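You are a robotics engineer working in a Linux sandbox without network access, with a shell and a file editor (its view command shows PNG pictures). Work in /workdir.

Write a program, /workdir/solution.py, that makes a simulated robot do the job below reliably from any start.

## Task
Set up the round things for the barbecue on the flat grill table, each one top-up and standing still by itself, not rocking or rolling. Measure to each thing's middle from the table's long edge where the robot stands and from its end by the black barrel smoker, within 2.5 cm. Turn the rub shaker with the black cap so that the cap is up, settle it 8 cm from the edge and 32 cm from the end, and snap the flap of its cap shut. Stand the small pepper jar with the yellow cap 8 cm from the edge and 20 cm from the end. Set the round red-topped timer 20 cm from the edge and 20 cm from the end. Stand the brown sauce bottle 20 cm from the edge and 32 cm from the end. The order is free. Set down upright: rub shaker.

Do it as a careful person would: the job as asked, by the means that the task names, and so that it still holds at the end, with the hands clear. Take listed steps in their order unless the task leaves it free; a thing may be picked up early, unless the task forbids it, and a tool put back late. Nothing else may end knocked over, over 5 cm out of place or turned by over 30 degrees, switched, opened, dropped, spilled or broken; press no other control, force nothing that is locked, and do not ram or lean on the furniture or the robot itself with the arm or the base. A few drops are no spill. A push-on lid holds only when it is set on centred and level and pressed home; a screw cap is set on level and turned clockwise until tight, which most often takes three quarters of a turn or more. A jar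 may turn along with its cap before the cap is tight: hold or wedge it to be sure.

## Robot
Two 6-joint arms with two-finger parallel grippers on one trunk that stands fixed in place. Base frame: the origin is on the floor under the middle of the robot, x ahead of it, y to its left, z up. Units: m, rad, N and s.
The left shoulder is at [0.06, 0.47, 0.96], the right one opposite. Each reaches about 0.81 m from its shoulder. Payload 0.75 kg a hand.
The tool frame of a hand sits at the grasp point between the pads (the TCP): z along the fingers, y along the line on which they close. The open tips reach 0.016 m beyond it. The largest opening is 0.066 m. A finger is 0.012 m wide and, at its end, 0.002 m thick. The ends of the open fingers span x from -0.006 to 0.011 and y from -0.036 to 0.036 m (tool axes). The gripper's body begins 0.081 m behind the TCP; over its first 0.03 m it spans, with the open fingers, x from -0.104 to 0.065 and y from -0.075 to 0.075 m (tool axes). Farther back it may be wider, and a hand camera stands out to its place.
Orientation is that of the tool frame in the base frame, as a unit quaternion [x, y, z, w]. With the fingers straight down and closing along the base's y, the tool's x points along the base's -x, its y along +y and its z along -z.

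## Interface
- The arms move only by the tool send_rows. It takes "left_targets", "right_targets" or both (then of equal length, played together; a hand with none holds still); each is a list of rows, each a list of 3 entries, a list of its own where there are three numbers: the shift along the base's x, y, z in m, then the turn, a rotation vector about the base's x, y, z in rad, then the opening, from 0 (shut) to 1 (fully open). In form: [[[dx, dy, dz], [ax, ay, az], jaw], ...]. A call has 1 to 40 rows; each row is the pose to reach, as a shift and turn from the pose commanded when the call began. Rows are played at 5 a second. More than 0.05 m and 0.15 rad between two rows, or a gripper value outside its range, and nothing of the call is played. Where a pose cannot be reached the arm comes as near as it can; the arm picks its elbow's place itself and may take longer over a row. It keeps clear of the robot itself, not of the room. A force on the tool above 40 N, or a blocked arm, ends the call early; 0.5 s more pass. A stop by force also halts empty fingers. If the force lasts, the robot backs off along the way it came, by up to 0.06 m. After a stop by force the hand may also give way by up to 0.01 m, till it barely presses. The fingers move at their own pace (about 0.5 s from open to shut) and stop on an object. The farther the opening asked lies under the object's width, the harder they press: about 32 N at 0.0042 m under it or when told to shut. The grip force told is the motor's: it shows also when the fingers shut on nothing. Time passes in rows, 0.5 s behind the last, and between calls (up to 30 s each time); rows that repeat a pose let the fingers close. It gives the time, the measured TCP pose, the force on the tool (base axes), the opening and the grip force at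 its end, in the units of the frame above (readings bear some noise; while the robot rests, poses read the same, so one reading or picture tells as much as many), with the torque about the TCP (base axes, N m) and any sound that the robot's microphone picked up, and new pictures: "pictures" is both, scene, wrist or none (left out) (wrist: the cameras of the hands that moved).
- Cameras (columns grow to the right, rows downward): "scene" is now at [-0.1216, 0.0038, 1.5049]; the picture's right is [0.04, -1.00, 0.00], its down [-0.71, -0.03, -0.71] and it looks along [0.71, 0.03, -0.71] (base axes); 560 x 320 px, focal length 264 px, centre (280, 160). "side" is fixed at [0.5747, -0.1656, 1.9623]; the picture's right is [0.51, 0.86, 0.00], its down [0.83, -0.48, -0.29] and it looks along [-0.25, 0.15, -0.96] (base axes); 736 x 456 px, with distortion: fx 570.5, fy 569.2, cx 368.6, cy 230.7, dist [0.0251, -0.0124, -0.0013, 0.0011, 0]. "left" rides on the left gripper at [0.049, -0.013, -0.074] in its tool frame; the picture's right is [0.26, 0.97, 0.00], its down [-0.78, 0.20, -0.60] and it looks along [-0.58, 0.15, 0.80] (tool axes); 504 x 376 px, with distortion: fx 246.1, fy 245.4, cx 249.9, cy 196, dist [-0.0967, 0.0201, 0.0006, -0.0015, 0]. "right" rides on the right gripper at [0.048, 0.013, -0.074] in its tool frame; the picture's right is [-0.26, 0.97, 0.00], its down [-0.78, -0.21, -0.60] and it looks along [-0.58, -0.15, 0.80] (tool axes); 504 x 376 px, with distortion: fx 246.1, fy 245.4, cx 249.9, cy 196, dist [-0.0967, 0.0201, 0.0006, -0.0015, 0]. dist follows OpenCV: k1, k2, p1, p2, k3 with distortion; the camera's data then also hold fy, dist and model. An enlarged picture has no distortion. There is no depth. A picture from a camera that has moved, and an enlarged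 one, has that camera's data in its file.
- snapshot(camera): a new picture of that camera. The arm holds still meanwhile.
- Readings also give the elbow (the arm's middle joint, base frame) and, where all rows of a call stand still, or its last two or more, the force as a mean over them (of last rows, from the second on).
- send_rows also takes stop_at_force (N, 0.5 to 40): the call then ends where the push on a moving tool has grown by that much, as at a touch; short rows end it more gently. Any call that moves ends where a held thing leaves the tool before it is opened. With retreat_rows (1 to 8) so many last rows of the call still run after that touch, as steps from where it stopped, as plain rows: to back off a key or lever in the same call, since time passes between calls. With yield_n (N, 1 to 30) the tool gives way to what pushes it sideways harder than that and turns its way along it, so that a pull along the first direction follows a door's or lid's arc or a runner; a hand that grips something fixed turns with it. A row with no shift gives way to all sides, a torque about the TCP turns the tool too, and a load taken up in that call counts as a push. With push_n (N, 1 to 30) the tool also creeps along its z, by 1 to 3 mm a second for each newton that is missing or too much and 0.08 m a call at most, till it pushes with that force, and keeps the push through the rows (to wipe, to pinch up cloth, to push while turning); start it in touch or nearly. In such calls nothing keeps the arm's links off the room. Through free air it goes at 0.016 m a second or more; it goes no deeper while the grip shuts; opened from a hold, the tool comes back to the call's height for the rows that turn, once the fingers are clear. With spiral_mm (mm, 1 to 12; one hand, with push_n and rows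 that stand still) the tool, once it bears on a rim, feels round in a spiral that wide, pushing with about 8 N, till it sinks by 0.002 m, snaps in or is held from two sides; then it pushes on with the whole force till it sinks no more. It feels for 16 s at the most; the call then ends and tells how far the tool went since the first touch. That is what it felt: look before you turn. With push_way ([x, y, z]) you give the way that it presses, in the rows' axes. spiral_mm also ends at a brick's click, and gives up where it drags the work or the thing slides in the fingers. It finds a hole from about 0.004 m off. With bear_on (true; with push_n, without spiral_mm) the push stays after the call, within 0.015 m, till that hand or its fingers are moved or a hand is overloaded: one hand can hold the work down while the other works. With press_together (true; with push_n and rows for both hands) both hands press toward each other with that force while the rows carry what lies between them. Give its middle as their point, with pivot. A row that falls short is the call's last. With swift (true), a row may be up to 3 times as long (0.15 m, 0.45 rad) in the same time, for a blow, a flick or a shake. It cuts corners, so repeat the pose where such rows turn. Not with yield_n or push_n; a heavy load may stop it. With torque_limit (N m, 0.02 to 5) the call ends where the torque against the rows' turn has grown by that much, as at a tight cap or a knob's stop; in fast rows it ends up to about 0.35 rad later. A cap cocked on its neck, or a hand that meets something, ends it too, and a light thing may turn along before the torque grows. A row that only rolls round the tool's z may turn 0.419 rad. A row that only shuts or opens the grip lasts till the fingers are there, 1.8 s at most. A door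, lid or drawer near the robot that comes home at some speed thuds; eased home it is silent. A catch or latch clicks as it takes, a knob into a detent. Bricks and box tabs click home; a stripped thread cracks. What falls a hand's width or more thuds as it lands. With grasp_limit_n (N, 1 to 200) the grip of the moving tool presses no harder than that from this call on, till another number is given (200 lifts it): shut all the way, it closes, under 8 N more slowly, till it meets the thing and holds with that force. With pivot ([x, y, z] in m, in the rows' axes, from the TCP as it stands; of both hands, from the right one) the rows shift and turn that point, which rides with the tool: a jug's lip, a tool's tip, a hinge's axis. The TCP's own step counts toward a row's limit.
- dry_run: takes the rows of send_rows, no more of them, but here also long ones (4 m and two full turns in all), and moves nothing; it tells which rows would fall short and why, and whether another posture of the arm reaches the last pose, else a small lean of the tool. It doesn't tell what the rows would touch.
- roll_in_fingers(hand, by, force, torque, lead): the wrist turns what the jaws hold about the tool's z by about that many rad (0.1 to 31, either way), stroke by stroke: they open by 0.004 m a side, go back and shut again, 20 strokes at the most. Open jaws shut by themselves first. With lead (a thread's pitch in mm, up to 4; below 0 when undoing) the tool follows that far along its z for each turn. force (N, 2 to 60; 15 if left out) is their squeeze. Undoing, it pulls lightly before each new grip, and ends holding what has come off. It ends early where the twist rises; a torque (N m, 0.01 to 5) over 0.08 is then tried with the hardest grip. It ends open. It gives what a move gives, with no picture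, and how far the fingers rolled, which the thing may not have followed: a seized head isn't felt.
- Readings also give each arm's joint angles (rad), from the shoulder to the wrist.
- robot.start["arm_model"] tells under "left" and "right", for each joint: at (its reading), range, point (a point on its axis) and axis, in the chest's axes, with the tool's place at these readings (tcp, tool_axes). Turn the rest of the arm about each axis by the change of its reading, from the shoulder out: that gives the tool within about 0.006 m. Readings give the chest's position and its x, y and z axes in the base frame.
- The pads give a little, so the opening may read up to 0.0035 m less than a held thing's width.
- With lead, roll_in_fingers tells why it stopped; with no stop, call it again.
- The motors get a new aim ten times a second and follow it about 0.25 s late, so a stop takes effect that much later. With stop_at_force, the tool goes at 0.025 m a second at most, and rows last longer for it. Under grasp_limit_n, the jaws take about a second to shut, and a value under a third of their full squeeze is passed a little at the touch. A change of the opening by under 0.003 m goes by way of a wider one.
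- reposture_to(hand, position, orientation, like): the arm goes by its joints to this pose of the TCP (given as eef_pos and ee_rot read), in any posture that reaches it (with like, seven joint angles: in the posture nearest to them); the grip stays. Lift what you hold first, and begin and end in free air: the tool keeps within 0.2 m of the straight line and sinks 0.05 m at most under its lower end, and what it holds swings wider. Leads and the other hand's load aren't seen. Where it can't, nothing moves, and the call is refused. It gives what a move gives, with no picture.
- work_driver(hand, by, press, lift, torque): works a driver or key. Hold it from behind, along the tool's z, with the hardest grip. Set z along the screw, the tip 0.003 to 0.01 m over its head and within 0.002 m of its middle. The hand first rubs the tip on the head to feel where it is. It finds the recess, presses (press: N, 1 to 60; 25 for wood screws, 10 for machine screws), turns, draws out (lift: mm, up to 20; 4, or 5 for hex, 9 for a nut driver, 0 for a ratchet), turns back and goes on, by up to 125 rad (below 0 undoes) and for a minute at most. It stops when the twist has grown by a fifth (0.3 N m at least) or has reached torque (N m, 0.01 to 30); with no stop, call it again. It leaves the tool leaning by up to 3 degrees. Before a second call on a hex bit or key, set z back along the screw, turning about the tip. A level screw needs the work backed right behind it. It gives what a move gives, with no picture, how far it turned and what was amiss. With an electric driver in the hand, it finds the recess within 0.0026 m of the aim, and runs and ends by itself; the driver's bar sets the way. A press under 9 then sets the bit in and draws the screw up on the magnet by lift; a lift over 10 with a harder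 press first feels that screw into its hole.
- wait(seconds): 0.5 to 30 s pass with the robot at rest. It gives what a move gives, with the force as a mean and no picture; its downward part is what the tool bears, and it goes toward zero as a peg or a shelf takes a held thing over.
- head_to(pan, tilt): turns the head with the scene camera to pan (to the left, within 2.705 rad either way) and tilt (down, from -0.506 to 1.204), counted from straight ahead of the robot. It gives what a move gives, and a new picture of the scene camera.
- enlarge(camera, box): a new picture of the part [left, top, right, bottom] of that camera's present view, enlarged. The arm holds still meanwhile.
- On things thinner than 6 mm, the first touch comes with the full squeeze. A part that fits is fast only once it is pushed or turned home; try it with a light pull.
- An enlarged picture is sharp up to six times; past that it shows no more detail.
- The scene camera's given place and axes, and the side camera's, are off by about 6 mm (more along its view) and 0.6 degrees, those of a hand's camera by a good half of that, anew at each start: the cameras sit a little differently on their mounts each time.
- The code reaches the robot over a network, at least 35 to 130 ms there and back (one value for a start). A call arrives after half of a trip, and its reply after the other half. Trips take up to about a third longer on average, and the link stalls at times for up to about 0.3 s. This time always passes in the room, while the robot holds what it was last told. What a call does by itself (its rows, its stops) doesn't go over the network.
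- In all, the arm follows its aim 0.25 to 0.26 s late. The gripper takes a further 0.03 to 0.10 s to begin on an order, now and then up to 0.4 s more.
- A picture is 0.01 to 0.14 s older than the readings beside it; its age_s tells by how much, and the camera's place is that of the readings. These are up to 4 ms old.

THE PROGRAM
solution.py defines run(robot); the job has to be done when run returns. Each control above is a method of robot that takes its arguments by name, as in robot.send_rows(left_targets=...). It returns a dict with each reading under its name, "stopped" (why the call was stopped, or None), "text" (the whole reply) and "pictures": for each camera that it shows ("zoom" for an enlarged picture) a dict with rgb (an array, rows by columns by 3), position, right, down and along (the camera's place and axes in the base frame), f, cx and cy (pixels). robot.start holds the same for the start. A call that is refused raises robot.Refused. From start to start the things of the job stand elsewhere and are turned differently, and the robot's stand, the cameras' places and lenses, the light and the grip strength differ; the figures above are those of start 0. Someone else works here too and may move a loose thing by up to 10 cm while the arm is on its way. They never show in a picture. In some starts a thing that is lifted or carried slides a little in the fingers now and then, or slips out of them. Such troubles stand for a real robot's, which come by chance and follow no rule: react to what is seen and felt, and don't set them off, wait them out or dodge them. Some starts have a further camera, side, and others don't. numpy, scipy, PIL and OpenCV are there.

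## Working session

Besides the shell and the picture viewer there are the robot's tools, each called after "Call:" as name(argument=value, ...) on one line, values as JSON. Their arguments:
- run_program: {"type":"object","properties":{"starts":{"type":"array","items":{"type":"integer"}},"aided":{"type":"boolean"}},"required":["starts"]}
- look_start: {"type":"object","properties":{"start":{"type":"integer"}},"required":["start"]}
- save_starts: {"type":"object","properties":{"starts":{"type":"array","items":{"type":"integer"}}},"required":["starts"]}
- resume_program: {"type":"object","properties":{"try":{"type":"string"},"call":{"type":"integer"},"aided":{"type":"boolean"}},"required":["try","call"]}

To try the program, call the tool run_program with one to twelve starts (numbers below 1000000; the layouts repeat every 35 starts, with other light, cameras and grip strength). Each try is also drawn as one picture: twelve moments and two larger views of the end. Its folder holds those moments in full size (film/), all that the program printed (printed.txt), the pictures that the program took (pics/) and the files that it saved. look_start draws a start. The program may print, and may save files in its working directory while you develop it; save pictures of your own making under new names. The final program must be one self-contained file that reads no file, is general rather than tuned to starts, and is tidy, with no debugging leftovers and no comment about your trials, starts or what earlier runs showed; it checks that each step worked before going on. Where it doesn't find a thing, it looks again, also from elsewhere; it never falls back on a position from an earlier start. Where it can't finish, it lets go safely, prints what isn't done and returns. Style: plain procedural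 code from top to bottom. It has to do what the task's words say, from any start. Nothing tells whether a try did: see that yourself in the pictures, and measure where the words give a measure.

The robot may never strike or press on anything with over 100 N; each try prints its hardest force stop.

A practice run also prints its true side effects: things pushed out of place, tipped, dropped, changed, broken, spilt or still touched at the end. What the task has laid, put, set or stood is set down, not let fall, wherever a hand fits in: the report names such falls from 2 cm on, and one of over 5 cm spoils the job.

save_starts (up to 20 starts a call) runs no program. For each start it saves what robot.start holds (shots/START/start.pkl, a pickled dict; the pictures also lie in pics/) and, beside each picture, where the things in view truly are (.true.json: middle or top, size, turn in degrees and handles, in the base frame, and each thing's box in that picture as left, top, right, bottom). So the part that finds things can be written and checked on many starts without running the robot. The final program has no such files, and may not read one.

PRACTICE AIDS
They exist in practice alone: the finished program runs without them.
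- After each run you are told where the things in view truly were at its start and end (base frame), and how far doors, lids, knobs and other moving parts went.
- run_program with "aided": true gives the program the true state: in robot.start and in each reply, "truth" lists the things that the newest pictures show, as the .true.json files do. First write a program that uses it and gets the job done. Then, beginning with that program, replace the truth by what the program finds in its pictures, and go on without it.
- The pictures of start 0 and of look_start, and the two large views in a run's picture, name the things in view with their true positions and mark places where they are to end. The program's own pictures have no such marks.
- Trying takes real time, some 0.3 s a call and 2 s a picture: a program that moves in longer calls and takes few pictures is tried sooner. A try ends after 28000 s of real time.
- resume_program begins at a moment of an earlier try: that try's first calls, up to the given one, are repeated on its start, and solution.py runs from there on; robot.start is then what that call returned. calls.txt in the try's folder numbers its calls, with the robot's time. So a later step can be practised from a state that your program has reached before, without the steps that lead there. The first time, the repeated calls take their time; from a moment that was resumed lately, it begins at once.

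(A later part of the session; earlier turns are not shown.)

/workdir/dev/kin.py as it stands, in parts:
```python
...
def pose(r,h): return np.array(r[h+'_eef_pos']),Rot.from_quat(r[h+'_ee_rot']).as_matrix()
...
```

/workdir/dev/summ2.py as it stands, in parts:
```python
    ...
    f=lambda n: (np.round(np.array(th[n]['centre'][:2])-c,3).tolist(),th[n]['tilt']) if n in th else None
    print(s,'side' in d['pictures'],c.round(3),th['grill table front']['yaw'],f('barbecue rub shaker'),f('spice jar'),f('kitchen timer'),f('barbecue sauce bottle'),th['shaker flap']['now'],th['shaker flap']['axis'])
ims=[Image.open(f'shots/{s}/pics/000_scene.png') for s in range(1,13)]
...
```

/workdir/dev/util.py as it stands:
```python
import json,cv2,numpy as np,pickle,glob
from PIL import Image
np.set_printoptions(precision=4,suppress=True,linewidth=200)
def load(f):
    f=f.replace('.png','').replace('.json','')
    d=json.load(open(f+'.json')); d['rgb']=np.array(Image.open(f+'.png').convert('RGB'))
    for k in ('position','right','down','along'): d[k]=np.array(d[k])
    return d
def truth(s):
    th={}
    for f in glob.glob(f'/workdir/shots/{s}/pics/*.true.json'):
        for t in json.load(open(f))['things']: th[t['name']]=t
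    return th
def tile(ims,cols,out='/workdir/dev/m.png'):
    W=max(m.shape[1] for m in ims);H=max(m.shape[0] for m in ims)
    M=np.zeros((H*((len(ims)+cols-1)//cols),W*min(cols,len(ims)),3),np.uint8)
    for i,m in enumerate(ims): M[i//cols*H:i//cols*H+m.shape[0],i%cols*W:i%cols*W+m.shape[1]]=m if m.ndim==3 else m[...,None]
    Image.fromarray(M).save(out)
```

View /workdir/dev/m.png

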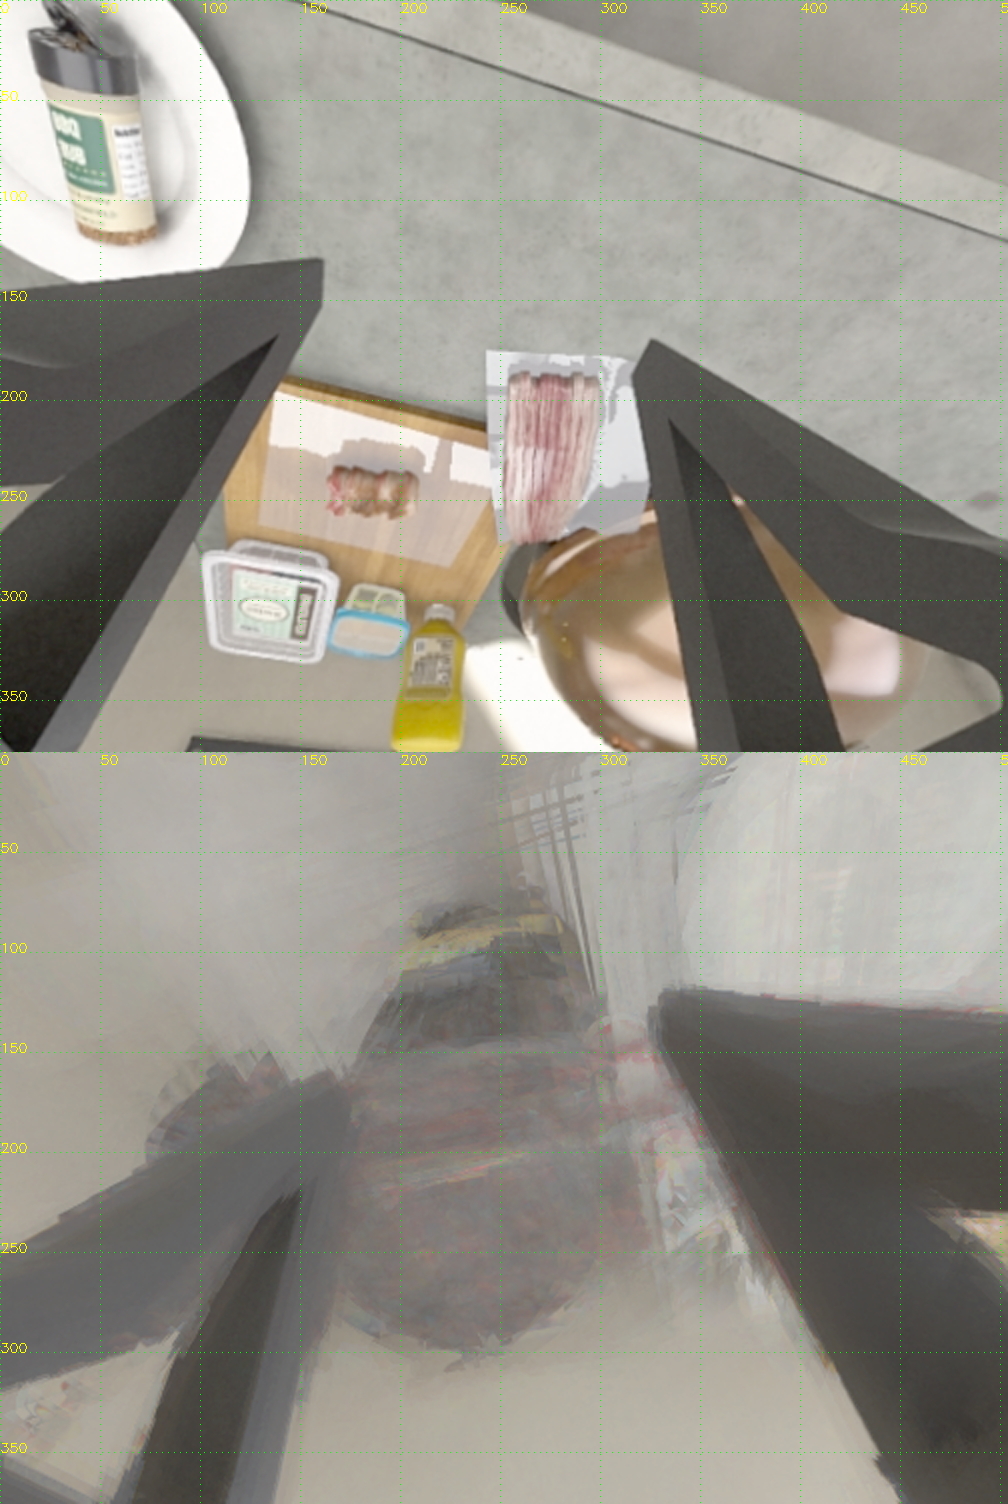

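```bash
cd /workdir; cat > dev/fing2.py <<'E'
import sys; sys.path.insert(0,'dev')
from util import *
from kin import pose
from scipy.optimize import least_squares
from scipy.ndimage import map_coordinates
from scipy.spatial.transform import Rotation as Rot
def und(p):
    K=np.array([[p['f'],0,p['cx']-.5],[0,p['fy'],p['cy']-.5],[0,0,1]]); K2=K.copy(); K2[1,1]=p['f']
    return cv2.undistort(p['rgb'],K,np.array(p['dist'],float),None,K2)
V=[]
for s in range(25):
    d=pickle.load(open(f'shots/{s}/start.pkl','rb'))
    for h in ('left','right'):
        p=d['pictures'][h]; t,R=pose(d,h)
        V.append(dict(s=s,h=h,g=und(p).astype(float).max(2),C=R.T@(p['position']-t),A=np.array([p['right'],p['down'],p['along']])@R,f=p['f'],c=np.array([p['cx']-.5,p['cy']-.5])))
for h in ('left','right'):
    C=np.median([v['C'] for v in V if v['h']==h],0); print(h,C)
    for v in V:
        if v['h']==h: v['C']=C
def pr(v,X,o):
    d=(X-v['C']-o[:3])@(v['A']@Rot.from_rotvec(o[3:]).as_matrix().T).T; return v['c']+v['f']*d[...,:2]/d[...,2:]
M=np.array([1,-1,1.])
def lines(G): return [(G[i]*m,G[j]*m,m[1]) for m in (np.ones(3),M) for i,j in ((0,1),(1,2),(2,3))]
def res(v,G,o,obs):
    out=[]
    for (a,b,_),P in zip(lines(G),obs):
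        A,B=pr(v,a,o),pr(v,b,o); t=(B-A)/np.linalg.norm(B-A); out.append((P-A)@[t[1],-t[0]])
    return np.concatenate(out)
v=V[2]
obs=[np.array(x,float) for x in ([(326,169),(504,276)],[(326,169),(316,187)],[(316,187),(349,376)],[(161.5,129.5),(0,144)],[(161.5,129.5),(161.5,153)],[(161.5,153),(38,376)])]
G0=np.array([[.02,.05,-.03],[.006,.034,.016],[-.006,.034,.016],[-.015,.034,-.03]])
r=least_squares(lambda x:np.r_[res(v,x.reshape(4,3),np.zeros(6),obs),(x-G0.ravel())*30,(x[[2,11]]+.03)*1e4],G0.ravel()); G=r.x.reshape(4,3); print(G)
def search(v,G,o,w):
    obs=[]
    for a,b,m in lines(G):
        A,B=pr(v,a,o),pr(v,b,o); L=np.linalg.norm(B-A); t=(B-A)/L; n=np.array([t[1],-t[0]])*-m
        P=A+np.arange(3,L-3,3)[:,None]*t; s=np.arange(-w,w+.1,.25)
        Q=P[:,None]+s[:,None]*n
        f=lambda k:map_coordinates(v['g'],(Q+k*n)[...,::-1].transpose(2,0,1),order=1,cval=np.nan)
        g=np.nan_to_num((f(1)-f(-1))*(f(-3)<110)); k=g.argmax(1); ok=g.max(1)>8
        obs.append(Q[np.arange(len(k)),k][ok])
    return obs
O=np.zeros((len(V),6)); sig=np.array([.002]*3+[.0035]*3)
for it,w in enumerate((14,8,4,3,2)):
    OB=[search(v,G,o,w) for v,o in zip(V,O)]
    for k,v in enumerate(V): O[k]=least_squares(lambda o:np.r_[res(v,G,o,OB[k])*.5,o/sig],O[k],loss='cauchy',x_scale=sig).x
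    if it>0:
        from scipy.sparse import lil_matrix
        n=[sum(len(x) for x in ob)+6 for ob in OB]; Sp=lil_matrix((sum(n)+2,12+6*len(V))); Sp[:,:12]=1; c=np.r_[0,np.cumsum(n)]
        for k in range(len(V)): Sp[c[k]:c[k+1],12+6*k:18+6*k]=1
        F=lambda x:np.concatenate([np.r_[res(v,x[:12].reshape(4,3),x[12+6*k:18+6*k],OB[k])*.5,x[12+6*k:18+6*k]/sig*.7] for k,v in enumerate(V)]+[(x[[2,11]]+.03)*1e4])
        x=least_squares(F,np.r_[G.ravel(),O.ravel()],jac_sparsity=Sp,loss='soft_l1',x_scale=.002,max_nfev=15).x; G=x[:12].reshape(4,3); O=x[12:].reshape(-1,6)
    print(it,G.ravel(),O.mean(0),O.std(0),np.median([np.median(np.abs(res(v,G,o,ob))) for v,o,ob in zip(V,O,OB)]))
print((O[::2]*1e3).round(1)[:12]); print(O[::2].mean(0),O[1::2].mean(0),O[::2].std(0),O[1::2].std(0))
E
time python3 dev/fing2.py
```

```text
left [ 0.0487 -0.0129 -0.0738]
right [ 0.0486  0.013  -0.0736]
[[ 0.0033  0.0907 -0.03  ]
 [-0.0012  0.0396  0.031 ]
 [-0.0118  0.0386  0.0295]
 [-0.0378  0.0467 -0.03  ]]
0 [ 0.0033  0.0907 -0.03   -0.0012  0.0396  0.031  -0.0118  0.0386  0.0295 -0.0378  0.0467 -0.03  ] [-0.0008 -0.0008 -0.0033 -0.0032 -0.0074 -0.0056] [0.0026 0.0042 0.0068 0.0126 0.0185 0.0269] 0.3980158376620376
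1 [ 0.0208  0.043  -0.03    0.0145  0.0281  0.0027  0.0054  0.028   0.0037 -0.0058  0.0311 -0.03  ] [ 0.0001 -0.0006 -0.0004 -0.0008 -0.0037 -0.0073] [0.0019 0.0041 0.0051 0.0121 0.0154 0.027 ] 0.2914867684996079
2 [ 0.0203  0.0446 -0.03    0.0142  0.0284  0.0034  0.0051  0.0283  0.0036 -0.0069  0.0317 -0.03  ] [ 0.0001 -0.0005 -0.0005 -0.0004 -0.0023 -0.0065] [0.002  0.0033 0.005  0.0028 0.0096 0.022 ] 0.2432342118389021
3 [ 0.0205  0.0444 -0.03    0.014   0.0285  0.0039  0.005   0.0283  0.0037 -0.0069  0.0317 -0.03  ] [ 0.     -0.0005 -0.0006 -0.0006 -0.0012 -0.0062] [0.0021 0.0032 0.0048 0.002  0.0069 0.021 ] 0.23581926718813093
4 [ 0.0205  0.0443 -0.03    0.0138  0.0287  0.0043  0.005   0.0284  0.0038 -0.0069  0.0317 -0.03  ] [ 0.     -0.0005 -0.0006 -0.0004 -0.0008 -0.0059] [0.0022 0.0031 0.0047 0.0019 0.0052 0.0199] 0.2351478675538526
[[ -3.2  -2.7   3.5  -4.1 -23.3 -68.2]
 [  1.1   3.8   1.3   1.2   0.7  -1.8]
 [ -1.5   5.2   2.6  -3.7   2.7   5.3]
 [  0.1   3.6  -1.8   0.2  -0.7  -3.4]
 [ -4.6   2.1   3.4   0.4   0.3  -0. ]
 [  0.9   0.8   0.9  -0.2   1.7   1.2]
 [  1.4   1.2  -0.   -0.6   1.8  -0.1]
 [  2.6  -0.3  -6.    2.7   1.9  -5.6]
 [  3.5   1.8  -5.7   1.4  -0.8  -6. ]
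 [  2.5   0.1  -2.6   0.1   2.1  -1.5]
 [ -2.    2.1   1.4   2.1   0.3  -3.1]
 [  1.8   0.6  -1.2  -2.    1.1   4.8]]
[ 0.0002  0.0016 -0.0008 -0.0002 -0.0011 -0.0062] [-0.0001 -0.0026 -0.0004 -0.0007 -0.0005 -0.0056] [0.0024 0.0018 0.0048 0.0019 0.007  0.0184] [0.0018 0.0027 0.0047 0.0019 0.0022 0.0213]
real	0m24.555s
user	0m25.869s
sys	0m0.338s
```

```bash
cd /workdir; python3 - <<'E'
s=open('dev/fing2.py').read()
a=s.index('O=np.zeros((len(V),6))')
s=s[:a]+'''
G=np.array([[0.0205,0.0443,-0.03],[0.0138,0.0287,0.0043],[0.005,0.0284,0.0038],[-0.0069,0.0317,-0.03]])
c0=np.array([.0486,0,-.0737]); G=c0+(G-c0)*.033/.0284
V=[v for v in V if v['h']=='left' or np.median(v['g'][140:200,150:330])>95]
print(len(V))
O=np.zeros((len(V),6)); sig=np.array([.002]*3+[.0035]*3)
rob=lambda r: np.sign(r)*np.sqrt(2*np.log1p((r/.6)**2))*.6
from scipy.sparse import lil_matrix
for it,w in enumerate((16,10,6,3,2,2)):
    OB=[search(v,G,o,w) for v,o in zip(V,O)]
    for k,v in enumerate(V): O[k]=least_squares(lambda o:np.r_[rob(res(v,G,o,OB[k])/max(w/4,1))*.5,o/sig],O[k],x_scale=sig).x
    if it>1:
        n=[sum(len(x) for x in ob)+6 for ob in OB]; Sp=lil_matrix((sum(n)+3,12+6*len(V))); Sp[:,:12]=1; c=np.r_[0,np.cumsum(n)]
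        for k in range(len(V)): Sp[c[k]:c[k+1],12+6*k:18+6*k]=1
        F=lambda x:np.concatenate([np.r_[rob(res(v,x[:12].reshape(4,3),x[12+6*k:18+6*k],OB[k]))*.5,x[12+6*k:18+6*k]/sig] for k,v in enumerate(V)]+[(x[[2,11,7]]+[.025,.025,-.033])*1e6])
        x=least_squares(F,np.r_[G.ravel(),O.ravel()],jac_sparsity=Sp,x_scale=.002,max_nfev=25).x; G=x[:12].reshape(4,3); O=x[12:].reshape(-1,6)
        m=O.mean(0); G[:,[0,2]]-=m[[0,2]]; O[:,[0,2]]-=m[[0,2]]
    print(it,G.ravel(),O.mean(0),O.std(0),np.median([np.median(np.abs(res(v,G,o,ob))) for v,o,ob in zip(V,O,OB)]))
for v,o,ob in zip(V,O,OB): print(v['s'],v['h'],(o*1e3).round(1),np.median(np.abs(res(v,G,o,ob))).round(2),end=' | ')
'''
open('dev/fing2.py','w').write(s)
E
time python3 dev/fing2.py
```

```text
left [ 0.0487 -0.0129 -0.0738]
right [ 0.0486  0.013  -0.0736]
[[ 0.0033  0.0907 -0.03  ]
 [-0.0012  0.0396  0.031 ]
 [-0.0118  0.0386  0.0295]
 [-0.0378  0.0467 -0.03  ]]
34
0 [ 0.0159  0.0515 -0.0229  0.0082  0.0333  0.0169 -0.0021  0.033   0.0164 -0.0159  0.0368 -0.0229] [-0.0006 -0.0002 -0.0008  0.0001 -0.0002 -0.0002] [0.0024 0.0018 0.0021 0.0006 0.0006 0.001 ] 0.4080998743870353
1 [ 0.0159  0.0515 -0.0229  0.0082  0.0333  0.0169 -0.0021  0.033   0.0164 -0.0159  0.0368 -0.0229] [-0.0007 -0.0002 -0.0008  0.0002 -0.0001 -0.0004] [0.0026 0.0018 0.0025 0.001  0.0006 0.0017] 0.29691906354847736
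2 [ 0.017   0.0536 -0.025   0.0085  0.0335  0.0184 -0.0013  0.033   0.017  -0.0166  0.0373 -0.025 ] [ 0.     -0.0003 -0.      0.0002 -0.     -0.0004] [0.0027 0.0019 0.0029 0.0018 0.0013 0.003 ] 0.19200436190602405
3 [ 0.0171  0.0533 -0.025   0.0085  0.0335  0.0184 -0.0013  0.033   0.0171 -0.0165  0.0372 -0.025 ] [-0.     -0.0003 -0.      0.0002 -0.     -0.0005] [0.0027 0.0019 0.0029 0.0019 0.0016 0.0031] 0.22534130088999899
4 [ 0.017   0.0533 -0.025   0.0085  0.0335  0.0184 -0.0013  0.033   0.0171 -0.0165  0.0372 -0.025 ] [-0.     -0.0003 -0.      0.0002  0.     -0.0004] [0.0027 0.0019 0.0029 0.0018 0.0016 0.0031] 0.23848691595553342
5 [ 0.017   0.0533 -0.025   0.0086  0.0335  0.0183 -0.0013  0.033   0.0171 -0.0165  0.0372 -0.025 ] [-0.     -0.0003  0.      0.0002  0.     -0.0005] [0.0027 0.0019 0.0029 0.0019 0.0016 0.0031] 0.24403436737098122
0 left [-3.5 -0.5 -1.9  1.5 -1.7 -3.9] 0.24 | 1 left [ 2.   2.3  2.3  0.8  0.5 -1.2] 0.23 | 2 left [-1.1  3.9  3.8 -3.8  1.9  4.6] 0.24 | 2 right [-1.5  0.  -0.9 -0.4 -2.3  1.2] 0.24 | 3 left [ 0.8  2.1 -1.3  0.3 -0.9 -2.8] 0.25 | 4 left [-4.7  0.4  4.7  0.6 -0.4  0.9] 0.24 | 4 right [ 0.  -4.5 -1.  -2.9 -0.4  8.2] 0.25 | 5 left [ 1.8 -1.2  1.8 -0.2  1.1  2. ] 0.22 | 6 left [ 2.3 -0.7  0.7 -0.4  1.3  0.6] 0.23 | 6 right [-3.1 -0.1  0.9 -0.5 -0.3  2.4] 0.25 | 7 left [ 3.7 -2.3 -5.8  3.7  0.8 -6.1] 0.25 | 7 right [ 2.4 -0.6  2.9 -1.5  0.1  2. ] 0.25 | 8 left [ 4.7  0.1 -5.6  1.7 -0.9 -4.5] 0.23 | 9 left [ 3.7 -1.9 -2.   1.1  0.6 -2.4] 0.25 | 9 right [-3.   2.4  1.2 -0.7 -2.2 -1.4] 0.25 | 10 left [-1.6  0.3  2.4  2.6 -0.4 -3. ] 0.25 | 11 left [ 2.7 -1.5 -0.5 -2.5  0.8  4.8] 0.24 | 12 left [ 4.  -2.8  0.1  3.8  1.7 -6. ] 0.24 | 13 left [-2.7  1.6  5.4 -0.1 -4.9 -0.6] 0.25 | 13 right [-0.8 -0.2 -0.9  0.1  0.5 -0.9] 0.25 | 14 left [-2.1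 -0.  -1.1 -0.5  0.1  0.1] 0.24 | 15 left [ 2.1 -2.1 -4.8  0.   0.2 -0.9] 0.25 | 16 left [ 1.1 -0.3 -4.6  0.9 -0.5 -2.8] 0.24 | 16 right [-3.3 -0.7  0.4  1.7 -1.8 -1.4] 0.25 | 17 left [-1.   1.5 -0.7  1.1  2.5 -2. ] 0.25 | 18 left [ 1.5 -1.1  0.9  1.9 -0.1 -0.6] 0.24 | 19 left [-1.2  1.7  3.9 -0.5 -1.1 -0.7] 0.23 | 20 left [-4.3 -0.6  1.8  1.   2.5 -3.4] 0.24 | 20 right [-2.1  0.2  2.4  1.1 -1.1 -1.5] 0.25 | 21 left [ 1.5 -0.3  2.2  1.2  3.6 -0.4] 0.25 | 22 left [ 4.3 -1.4 -5.9  1.8 -1.3 -3.2] 0.24 | 23 left [ 2.5  2.5 -0.1 -3.7  2.   2.4] 0.24 | 24 left [-2.1 -4.9 -1.5  2.3  0.7 -0.8] 0.25 | 24 right [-3.  -0.9  0.9 -3.3  0.   5.7] 0.24 | 
real	0m18.884s
user	0m18.787s
sys	0m0.189s
```

```bash
cd /workdir; cat > dev/p1_head.py <<'E'
"""Stand the rub shaker, pepper jar, timer and sauce bottle on their places on the grill table.

The head camera finds the table's corner and the things, a hand camera guides each grasp, each
thing is carried low and lowered until the table bears it, and the shaker's flap is pushed shut.
Poses of things are (foot, axis): the middle of the underside and the direction towards the top.
Lengths are in metres, angles in radians.
"""
import itertools

import cv2
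import numpy as np
from scipy.spatial.transform import Rotation

UP = np.array([0.0, 0.0, 1.0])
TABLE_Z = 0.80
RIM = 0.037  # width of the table's rim, from its edge to the dark seam

# Distance of each thing's place from the table's long edge and from its end.
PLACES = {"shaker": (0.08, 0.32), "jar": (0.08, 0.20), "timer": (0.20, 0.20), "bottle": (0.20, 0.32)}

# Each thing is a solid of revolution: height, radius, and the colour from there to the next row.
PROFILES = {
    "shaker": [(0, 0, "tan"), (0, 0.024, "tan"), (0.003, 0.0265, "label"), (0.1135, 0.0265, "black"),
               (0.1136, 0.0275, "black"), (0.1365, 0.0275, "black"), (0.1365, 0, "black")],
    "jar": [(0, 0, "grey"), (0, 0.020, "grey"), (0.003, 0.0213, "grey"), (0.074, 0.0213, "grey"),
            (0.081, 0.017, "grey"), (0.085, 0.017, "yellow"), (0.0851, 0.0193, "yellow"),
            (0.1015, 0.0193, "yellow"), (0.103, 0.0178, "yellow"), (0.103, 0, "yellow")],
    "timer": [(0, 0, "grey"), (0, 0.029, "grey"), (0.003, 0.031, "grey"), (0.0345, 0.031, "pale"),
              (0.0495, 0.0305, "red"), (0.056, 0.0285, "red"), (0.061, 0.023, "red"),
              (0.063, 0.017, "red"), (0.063, 0, "red")],
    "bottle": [(0, 0, "brown"), (0, 0.026, "brown"), (0.005, 0.030, "brown"), (0.028, 0.030, "any"),
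               (0.120, 0.030, "brown"), (0.135, 0.0295, "brown"), (0.155, 0.0265, "brown"),
               (0.169, 0.021, "cream"), (0.193, 0.021, "cream"), (0.194, 0.020, "cream"),
               (0.194, 0, "cream")],
}
COLOURS = ("red", "yellow", "brown", "cream", "black", "tan", "label", "pale", "grey", "any")
KEY_COLOUR = {"shaker": "black", "jar": "yellow", "timer": "red", "bottle": "brown"}
HEIGHT = {name: rows[-1][0] for name, rows in PROFILES.items()}
RADIUS = {name: max(row[1] for row in rows) for name, rows in PROFILES.items()}

# Outline of one open finger as the hand camera sees it, in the tool frame; the other is its mirror.
FINGER = np.array([[0.017, 0.0533, -0.025], [0.0085, 0.0335, 0.018],
                   [-0.0013, 0.033, 0.017], [-0.0165, 0.0372, -0.025]])


# ---------------------------------------------------------------- geometry

def unit(v):
    return v / np.maximum(np.linalg.norm(v, axis=-1, keepdims=True), 1e-12)


def dot(a, b):
    return np.sum(a * b, axis=-1, keepdims=True)


def turn(vector):
    return Rotation.from_rotvec(vector).as_matrix()


def turn_between(start, end):
    """Rotation vector that takes the frame start to the frame end."""
    return Rotation.from_matrix(end @ np.swapaxes(start, -1, -2)).as_rotvec()


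def heading(angle):
    return np.stack([np.cos(angle), np.sin(angle), np.zeros_like(angle)], axis=-1)


def ramp(x, zero, one):
    return np.clip((x - zero) / (one - zero), 0, 1)


E
cat > dev/p2_vision.py <<'E'
# ---------------------------------------------------------------- pictures

def colour_maps(rgb):
    """How well each pixel fits each of COLOURS, from 0 to 1."""
    hue, sat, val = cv2.split(cv2.cvtColor(cv2.GaussianBlur(rgb, (0, 0), 0.8), cv2.COLOR_RGB2HSV))
    val = val / np.clip(np.median(val) / 0.45, 0.6, 1.3)

    def tone(middle, full, none):
        return ramp(np.abs((hue - middle + 180) % 360 - 180), none, full)

    tan = tone(36, 16, 28) * ramp(sat, 0.06, 0.14) * ramp(val, 0.2, 0.35)
    green = tone(160, 25, 45) * ramp(sat, 0.15, 0.3) * ramp(val, 0.1, 0.2)
    maps = {
        "red": tone(357, 12, 22) * ramp(sat, 0.3, 0.45) * ramp(val, 0.22, 0.4),
        "yellow": tone(48, 8, 14) * ramp(sat, 0.33, 0.5) * ramp(val, 0.2, 0.35),
        "brown": tone(6, 15, 27) * ramp(sat, 0.17, 0.33) * ramp(val, 0.8, 0.58),
        "cream": tone(43, 17, 30) * ramp(sat, 0.04, 0.12) * ramp(sat, 0.62, 0.5) * ramp(val, 0.5, 0.68),
        "black": ramp(val, 0.4, 0.24) * ramp(sat * val, 0.11, 0.06),
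        "tan": tan,
        "label": np.maximum(tan, green),
        "pale": ramp(sat, 0.35, 0.2) * ramp(val, 0.25, 0.5),
        "grey": ramp(sat * val, 0.2, 0.12),
        "any": np.ones_like(val),
    }
    return np.dstack([maps[colour] for colour in COLOURS])


def make_view(picture):
    """A picture without distortion, with its colour maps and its camera."""
    centre = np.array([picture["cx"], picture["cy"]]) - 0.5
    rgb = np.asarray(picture["rgb"], np.float32) / 255
    if picture.get("dist") is not None:
        lens = np.array([[picture["f"], 0, centre[0]], [0, picture["fy"], centre[1]], [0, 0, 1]])
        ideal = lens.copy()
        ideal[1, 1] = picture["f"]
        rgb = cv2.undistort(rgb, lens, np.array(picture["dist"], float), None, ideal)
    return {"rgb": rgb, "colours": colour_maps(rgb), "free": np.ones(rgb.shape[:2], np.uint8),
            "eye": np.array(picture["position"], float), "f": picture["f"], "centre": centre,
            "axes": np.array([picture["right"], picture["down"], picture["along"]], float)}


def project(view, points):
    local = (points - view["eye"]) @ view["axes"].T
    return view["centre"] + view["f"] * local[..., :2] / np.maximum(local[..., 2:], 0.01)


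def lookup(view, pixels):
    """Row and column of the pixels, and whether the picture shows the room there."""
    rows, columns = view["free"].shape
    u, v = np.rint(pixels[..., 0]).astype(int), np.rint(pixels[..., 1]).astype(int)
    inside = (u > 0) & (u < columns - 1) & (v > 0) & (v < rows - 1)
    u, v = np.clip(u, 0, columns - 1), np.clip(v, 0, rows - 1)
    return v, u, inside & (view["free"][v, u] > 0)


def sample(image, pixels):
    pixels = pixels.astype(np.float32)
    return cv2.remap(image, pixels[..., 0], pixels[..., 1], cv2.INTER_LINEAR,
                     borderMode=cv2.BORDER_REPLICATE)


def bands_of(name):
    """Heights and radii of the profile, and each band's colour, length and outward normal."""
    z, r = np.array([row[:2] for row in PROFILES[name]], float).T
    colour = np.array([COLOURS.index(row[2]) for row in PROFILES[name][:-1]])
    length = np.hypot(np.diff(z), np.diff(r))
    return z, r, colour, length, np.diff(z) / length, -np.diff(r) / length


def likeness(view, name, feet, axes):
    """How well the picture's colours fit the thing at each of these poses, from 0 to 1."""
    z, r, colour, length, radial, axial = bands_of(name)
    feet, axes = feet[:, None], axes[:, None]
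    to_eye = view["eye"] - feet
    front = unit(to_eye - dot(to_eye, axes) * axes)
    side = np.cross(axes, front)
    log_score, total = np.zeros(len(feet)), np.zeros(len(feet))
    for c in set(colour) - {COLOURS.index("any")}:
        spots = [(k, t, angle) for k in np.flatnonzero((colour == c) & (length > 0.004))
                 for t in ((0.1, 0.37, 0.63, 0.9) if length[k] > 0.04 else (0.25, 0.75))
                 for angle in ((-0.95, 0, 0.95) if radial[k] > 0.6 else (-2.3, -0.8, 0.8, 2.3))]
        k, t, angle = np.array(spots).T
        k = k.astype(int)
        level = feet + (z[k] + t * (z[k + 1] - z[k]))[:, None] * axes
        radius = (r[k] + t * (r[k + 1] - r[k]))[:, None]
        outward = np.cos(angle)[:, None] * front + np.sin(angle)[:, None] * side
        points = level + radius * outward
        normals = radial[k, None] * outward + axial[k, None] * axes
        facing = np.maximum(dot(normals, unit(view["eye"] - points))[..., 0] - 0.1, 0) * length[k] ** 0.5
        v, u, shown = lookup(view, project(view, points))
        seen = (facing * shown).sum(1)
        fit = (view["colours"][v, u, c] * facing * shown).sum(1) / (seen + 1e-9)
        key = COLOURS[c] == KEY_COLOUR[name]
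        if key or COLOURS[c] in ("cream", "label"):
            beside = level + (radius.max() + 0.006) * np.sign(angle)[:, None] * side
            beyond = feet + (HEIGHT[name] + 0.008) * axes - 0.9 * radius.max() * front
            v, u, shown = lookup(view, project(view, np.hstack([beside[:, angle != 0], beyond])))
            around = (view["colours"][v, u, c] * shown).sum(1) / (shown.sum(1) + 1e-9)
            fit *= 1 - (0.9 if key else 0.4) * around
        share = np.minimum(seen / (facing.sum(1) + 1e-9) / 0.6, 1)
        fit = fit * share + (1 - share) * (0.1 if key else 0.4)
        weight = (2 if key else 1) * np.minimum(facing.sum(1) / 0.05, 1)
        log_score += weight * np.log(fit + 0.02)
        total += weight
    return np.exp(log_score / np.maximum(total, 1e-9))


def outline(name, foot, axis, eye):
    """The thing's visible edges: points, tangents, ways across, colours before and behind."""
    z, r, colour, length, radial, axial = bands_of(name)
    height = (eye - foot) @ axis
    front = unit(eye - foot - height * axis)
    side, distance = np.cross(axis, front), (eye - foot) @ front
    limit = (radial * r[:-1] - axial * (height - z[:-1])) / (radial * distance + 1e-12)
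    nothing, edges = COLOURS.index("any"), []

    def ways(k, angle):
        outward = np.cos(angle) * front + np.sin(angle) * side
        return outward, radial[k] * axis - axial[k] * outward, radial[k] * outward + axial[k] * axis

    for k in np.flatnonzero((np.abs(limit) < 0.95) & (length > 0.003)):
        for angle in np.arccos(limit[k]) * np.array([1, -1]):
            outward, along, normal = ways(k, angle)
            for t in np.arange(0.002, length[k], 0.003):
                edges.append((foot + z[k] * axis + r[k] * outward + t * along, along, normal,
                              colour[k], nothing))
    for j in range(1, len(z) - 1):
        convex = radial[j - 1] * axial[j] > radial[j] * axial[j - 1]
        for angle in np.arange(-np.pi, np.pi, 0.003 / r[j]):
            below, above = np.cos(angle) > limit[j - 1:j + 1]
            if below and above and colour[j - 1] != colour[j] and nothing not in colour[j - 1:j + 1]:
                k, sign, behind = j - 1, 1, colour[j]
            elif below != above and convex:
                k, sign, behind = j - below, 1 if below else -1, nothing
            else:
                continue
            outward, along, normal = ways(k, angle)
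            edges.append((foot + z[j] * axis + r[j] * outward, np.cross(axis, outward),
                          sign * along + 0.3 * normal * (behind == nothing), colour[k], behind))
    return [np.array(column) for column in zip(*edges)]


def edge_evidence(view, edges, pivot, reach):
    """Search across each edge: the offsets tried, the evidence at each, and how the edges move."""
    points, tangents, across, before, behind = edges
    pixels = project(view, points)
    normals = unit(project(view, points + 1e-4 * tangents) - pixels) @ [[0, -1], [1, 0]]
    normals *= np.sign(dot(normals, project(view, points + 1e-4 * across) - pixels))
    offsets = np.arange(-2 * reach - 5, 2 * reach + 6) / 2
    lines = pixels[:, None] + offsets[:, None] * normals[:, None]
    rgb = sample(cv2.GaussianBlur(view["rgb"], (0, 0), 0.7), lines)
    step = np.linalg.norm(rgb[:, 7:-3] - rgb[:, 3:-7], axis=2)
    v, u, shown = lookup(view, lines)
    change = view["colours"][v, u, before[:, None]] - view["colours"][v, u, behind[:, None]]
    evidence = step / (step + 0.15) * (0.3 + 0.7 * np.clip(change[:, :-10] - change[:, 10:], -0.3, 1))
    evidence *= shown[:, :-10] & shown[:, 10:]
    depth = (points - view["eye"]) @ view["axes"][2]
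    slope = np.hstack([normals * view["f"], -dot(normals, pixels - view["centre"])])
    shift = slope / depth[:, None] @ view["axes"]
    return offsets[5:-5], evidence, np.hstack([shift, np.cross(points - pivot, shift)]), shown[:, 2 * reach + 5]


def edge_step(offsets, evidence, motion, moved, spread):
    """The small shift and turn that brings the edges onto their evidence, within the given spread."""
    near = evidence * np.exp(-0.5 * (offsets / offsets[-1]) ** 2)
    best = near.argmax(1)
    peak = np.clip(evidence - 0.85 * evidence[np.arange(len(best)), best, None], 0, None)
    peak *= np.abs(offsets - offsets[best, None]) <= 1.5
    found = (peak * offsets).sum(1) / (peak.sum(1) + 1e-9)
    step = np.zeros(6)
    for scale in np.maximum(offsets[-1] * np.array([1, 0.5, 0.3, 0.2, 0.2]), 0.5):
        weight = near.max(1) / (1 + ((found - motion @ step) / scale) ** 2) / scale ** 2
        step = np.linalg.solve(motion.T * weight @ motion + np.diag(spread ** -2.0),
                               motion.T * weight @ found - moved / spread ** 2)
    return step


def refine(view, name, foot, axis, spread):
    """Fit the thing's edges to the picture; gives foot, axis and the mean evidence of the edges."""
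    moved, arm = np.zeros(6), 0.7 * HEIGHT[name]
    pixel = np.linalg.norm(foot + arm * axis - view["eye"]) / view["f"]
    for reach in (0.007, 0.005, 0.003, 0.002, 0.001, 0.001):
        pivot = foot + arm * axis
        offsets, evidence, motion, shown = edge_evidence(
            view, outline(name, foot, axis, view["eye"]), pivot, int(max(reach / pixel, 2)))
        step = edge_step(offsets, evidence, motion, moved, np.array(spread))
        moved += step
        axis = turn(step[3:]) @ axis
        foot = pivot + step[:3] - arm * axis
    return foot, axis, evidence[:, np.abs(offsets) <= 1].max(1).sum() / max(shown.sum(), 0.4 * len(shown))


def best_fit(view, name, feet, axes, spread, tries=3):
    """Refine the likeliest of these poses and give the best as (score, foot, axis)."""
    scores = np.concatenate([likeness(view, name, feet[i:i + 4000], axes[i:i + 4000])
                             for i in range(0, len(feet), 4000)])
    fits = []
    for _ in range(tries):
        i = scores.argmax()
        if fits and scores[i] < 0.6 * first:
            break
        first = first if fits else scores[i]
        foot, axis, support = refine(view, name, feet[i], axes[i], spread)
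        fits.append((np.sqrt(likeness(view, name, foot[None], axis[None])[0] * support), foot, axis))
        scores[np.linalg.norm(feet - feet[i], axis=1) + 0.03 * np.linalg.norm(axes - axes[i], axis=1) < 0.016] = 0
    return max(fits, key=lambda fit: fit[0])


def find_on_table(view, name, low, high, lying):
    """Search between the corners low and high for the thing, standing or lying."""
    spacing = 0.008 if lying else 0.004
    grid = np.mgrid[low[0]:high[0]:spacing, low[1]:high[1]:spacing].reshape(2, -1).T
    z, _, colour, length, _, _ = bands_of(name)
    key = COLOURS.index(KEY_COLOUR[name])
    band = np.flatnonzero((colour == key) & (length > 0.004))[-2]
    level = (z[band] + z[band + 1]) / 2
    marks = np.c_[grid, np.full(len(grid), TABLE_Z + (RADIUS[name] + 0.004 if lying else level))]
    v, u, shown = lookup(view, project(view, marks))
    marks = marks[shown & (cv2.blur(view["colours"][..., key], (7, 7))[v, u] > 0.3)]
    if len(marks) == 0:
        return 0.0, None, None
    ways = heading(np.arange(0, 2 * np.pi, np.pi / 16)) if lying else UP[None]
    axes = np.tile(ways, (len(marks), 1))
    feet = np.repeat(marks, len(ways), axis=0) - level * axes
    spread = [0.02, 0.02, 0.002, 0.02, 0.02, 0.2] if lying else [0.02, 0.02, 0.0001, 0.003, 0.003, 0.003]
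    return best_fit(view, name, feet, axes, spread)


def find_near(view, name, foot, axis, reach):
    """Search a hand camera's picture for the thing around the pose where it is expected."""
    steps = np.linspace(-reach, reach, 13)
    feet = foot + np.stack(np.meshgrid(steps, steps, steps), axis=-1).reshape(-1, 3)
    return best_fit(view, name, feet, np.tile(axis, (len(feet), 1)), [0.02, 0.02, 0.02, 0.05, 0.05, 0.05])


def finger_edges():
    """The edges of both open fingers in the tool frame, in the form that outline gives."""
    edges = []
    for mirror in (np.array([1, 1, 1]), np.array([1, -1, 1])):
        corners = FINGER * mirror
        for a, b in zip(corners, corners[1:]):
            for t in np.linspace(0.12, 0.88, 10):
                edges.append((a + t * (b - a), unit(b - a), unit((a + b) / 2 - corners.mean(0)),
                              COLOURS.index("black"), COLOURS.index("any")))
    return [np.array(column) for column in zip(*edges)]


def fit_mount(view):
    """Correct a hand camera's place and axes, given in the tool frame, by where it sees the fingers."""
    view, edges, moved = dict(view), finger_edges(), np.zeros(6)
    for reach in (20, 14, 8, 4, 2, 2):
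        offsets, evidence, motion, _ = edge_evidence(view, edges, view["eye"], reach)
        step = edge_step(offsets, evidence, motion, moved, np.array([0.004] * 3 + [0.004] * 3))
        moved += step
        view["eye"], view["axes"] = view["eye"] - step[:3], view["axes"] @ turn(step[3:])
    return view["eye"], view["axes"], evidence[:, np.abs(offsets) <= 1].max(1).mean()


def hide_fingers(view):
    """Mark the open fingers in a hand camera's view that is given in the tool frame."""
    for mirror in ([1, 1, 1], [1, -1, 1]):
        a, b, c, d = project(view, FINGER * mirror)
        shape = np.array([b + 5 * (a - b), b, c, c + 5 * (d - c)]).astype(np.int32)
        cv2.fillPoly(view["free"], [shape], 0)
    view["free"] = cv2.erode(view["free"], np.ones((5, 5), np.uint8))


def from_above(view, xs, ys, height=TABLE_Z):
    """The picture laid on the table's plane, rows along x and columns along y, and where it is seen."""
    x, y = np.meshgrid(xs, ys, indexing="ij")
    pixels = project(view, np.dstack([x, y, np.full_like(x, height)]))
    return sample(view["rgb"], pixels), lookup(view, pixels)[2]


def find_rim(view, starts, inward, stretch, slants):
    """Find the table's border as a fall in brightness with the dark seam one rim's width inside.

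    Tries lines that lie starts along inward, turned by slants, over the given stretch across it.
    Gives the strength, a point on the border and the direction into the table.
    """
    grey, best = view["rgb"].mean(2), (0.0, None, None)
    width, along = int(round(RIM / 0.001)), np.array([inward[1], inward[0], 0.0])
    depths, spots = np.arange(starts[0] - 0.01, starts[1] + RIM + 0.01, 0.001), np.arange(*stretch, 0.004)
    for slant in slants:
        points = (depths[:, None, None] + slant * (spots - spots.mean())[:, None]) * inward
        pixels = project(view, points + spots[:, None] * along + TABLE_Z * UP)
        shown = lookup(view, pixels)[2]
        level = np.log(sample(grey, pixels) + 0.03)
        i = np.arange(8, len(depths) - width - 8)
        seam = np.minimum(level[i + width - 6], level[i + width + 6]) - level[i + width]
        fall = level[i + 3] - level[i - 4]
        usable = shown[i] & shown[i + width]
        seam = (np.clip(seam, -0.15, 0.15) * usable).mean(1)
        fall = (np.clip(fall, -0.25, 0.25) * usable).mean(1)
        strength = np.maximum(seam, 0) * np.sqrt(np.maximum(fall, 0))
        if strength.max() > best[0]:
            point = depths[i[strength.argmax()]] * inward + spots.mean() * along + TABLE_Z * UP
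            best = (strength.max(), point, unit(inward - slant * along))
    return best


E
cat > dev/lib.py <<'E'
import glob as _g
for _f in sorted(_g.glob('/workdir/dev/p[0-9]_*.py')): exec(compile(open(_f).read(),_f,'exec'))
from util import *
TN={'shaker':'barbecue rub shaker','jar':'spice jar','timer':'kitchen timer','bottle':'barbecue sauce bottle'}
def tpose(th,n):
    t=th[TN[n]]; c=np.array(t['centre'])
    if t['tilt']>45: a=np.array([-1,.02,0]); return c-a*.0655,a
    return np.array([c[0],c[1],.8]),UP
def draw(view,fits,scale=1,txt=''):
    im=cv2.resize((view['rgb']*255*(.6+.4*view['free'][...,None])).astype(np.uint8),None,fx=scale,fy=scale,interpolation=cv2.INTER_CUBIC)
    for n,f,a in fits:
        if f is None: continue
        for p in project(view,outline(n,f,a,view['eye'])[0]):
            x,y=((p+.5)*scale).astype(int)
            if 0<=x<im.shape[1] and 0<=y<im.shape[0]: im[y:y+2,x:x+2]=(0,255,255)
    cv2.putText(im,txt,(3,14),0,.5,(255,255,0))
    return im
E
cat > dev/t1.py <<'E'
import sys,time; sys.path.insert(0,'dev')
from lib import *
from kin import pose
L=pickle.load(open('runs/004_start5/log.pkl','rb')); th=truth(5)
ims=[]
for k,r in enumerate(L):
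    n=['bottle','jar','timer'][k//4]; h='left' if k<4 else 'right'
    v=make_view(r['pictures'][h]); p,R=pose(r,h)
    v['eye']=R.T@(v['eye']-p); v['axes']=v['axes']@R; e0=v['eye']
    v['eye'],v['axes'],q=fit_mount(v); hide_fingers(v); de=v['eye']-e0
    v['eye']=p+R@v['eye']; v['axes']=v['axes']@R.T
    f,a=tpose(th,n); t=time.time()
    s,f2,a2=find_near(v,n,f,a,0.024)
    g={'bottle':.175,'jar':.07,'timer':.03}[n]
    print(k,n,'mount',(de*1e3).round(1),round(q,2),'score %.2f'%s,'err',((f2+a2*g-f-a*g)*1e3).round(1),'tilt',np.degrees(a2[:2]).round(1),'%.2fs'%(time.time()-t))
    ims.append(draw(v,[(n,f2,a2)]))
tile(ims,3)
E
python3 dev/t1.py
```

```text
0 bottle mount [ 1.4 -1.7  2.2] 0.56 score 0.56 err [-4.7  3.   6.1] tilt [ 0.4 -0.3] 0.21s
1 bottle mount [ 1.6 -1.3  2.1] 0.59 score 0.51 err [-3.5  1.3  1.6] tilt [ 1.7 -1. ] 0.19s
2 bottle mount [ 1.5 -1.3  2.1] 0.63 score 0.61 err [-2.2  0.3  4.2] tilt [ 0.4 -0.1] 0.19s
3 bottle mount [ 1.8 -1.6  2.4] 0.66 score 0.60 err [-2.4 -0.3  2.2] tilt [ 0.2 -0.1] 0.19s
4 jar mount [ 4.8  1.8 -7. ] 0.67 score 0.57 err [-0.8  9.6  6. ] tilt [-4.3 -0.1] 0.14s
5 jar mount [ 5.   1.5 -7.1] 0.49 score 0.56 err [0.  6.2 4.3] tilt [-3.9  0.8] 0.14s
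6 jar mount [ 5.   1.9 -7.1] 0.59 score 0.53 err [0.7 8.1 4.8] tilt [-3.7 -0.5] 0.15s
7 jar mount [ 4.5  1.6 -6.7] 0.43 score 0.51 err [-0.9  7.8  2.8] tilt [-3.4 -0.3] 0.14s
8 timer mount [ 4.5  1.7 -6.1] 0.44 score 0.43 err [ 8.4 13.7  0. ] tilt [-4.5  1.1] 0.19s
9 timer mount [ 4.8  1.7 -7.4] 0.37 score 0.59 err [-1.8  8.5  3.2] tilt [-1.9  1.7] 0.18s
10 timer mount [ 4.9  1.7 -6.6] 0.39 score 0.60 err [0.5 5.9 5. ] tilt [-3.   0.2] 0.19s
11 timer mount [ 4.1  0.6 -4.2] 0.29 score 0.58 err [0.4 6.1 1.3] tilt [-3.1  0.5] 0.19s
```

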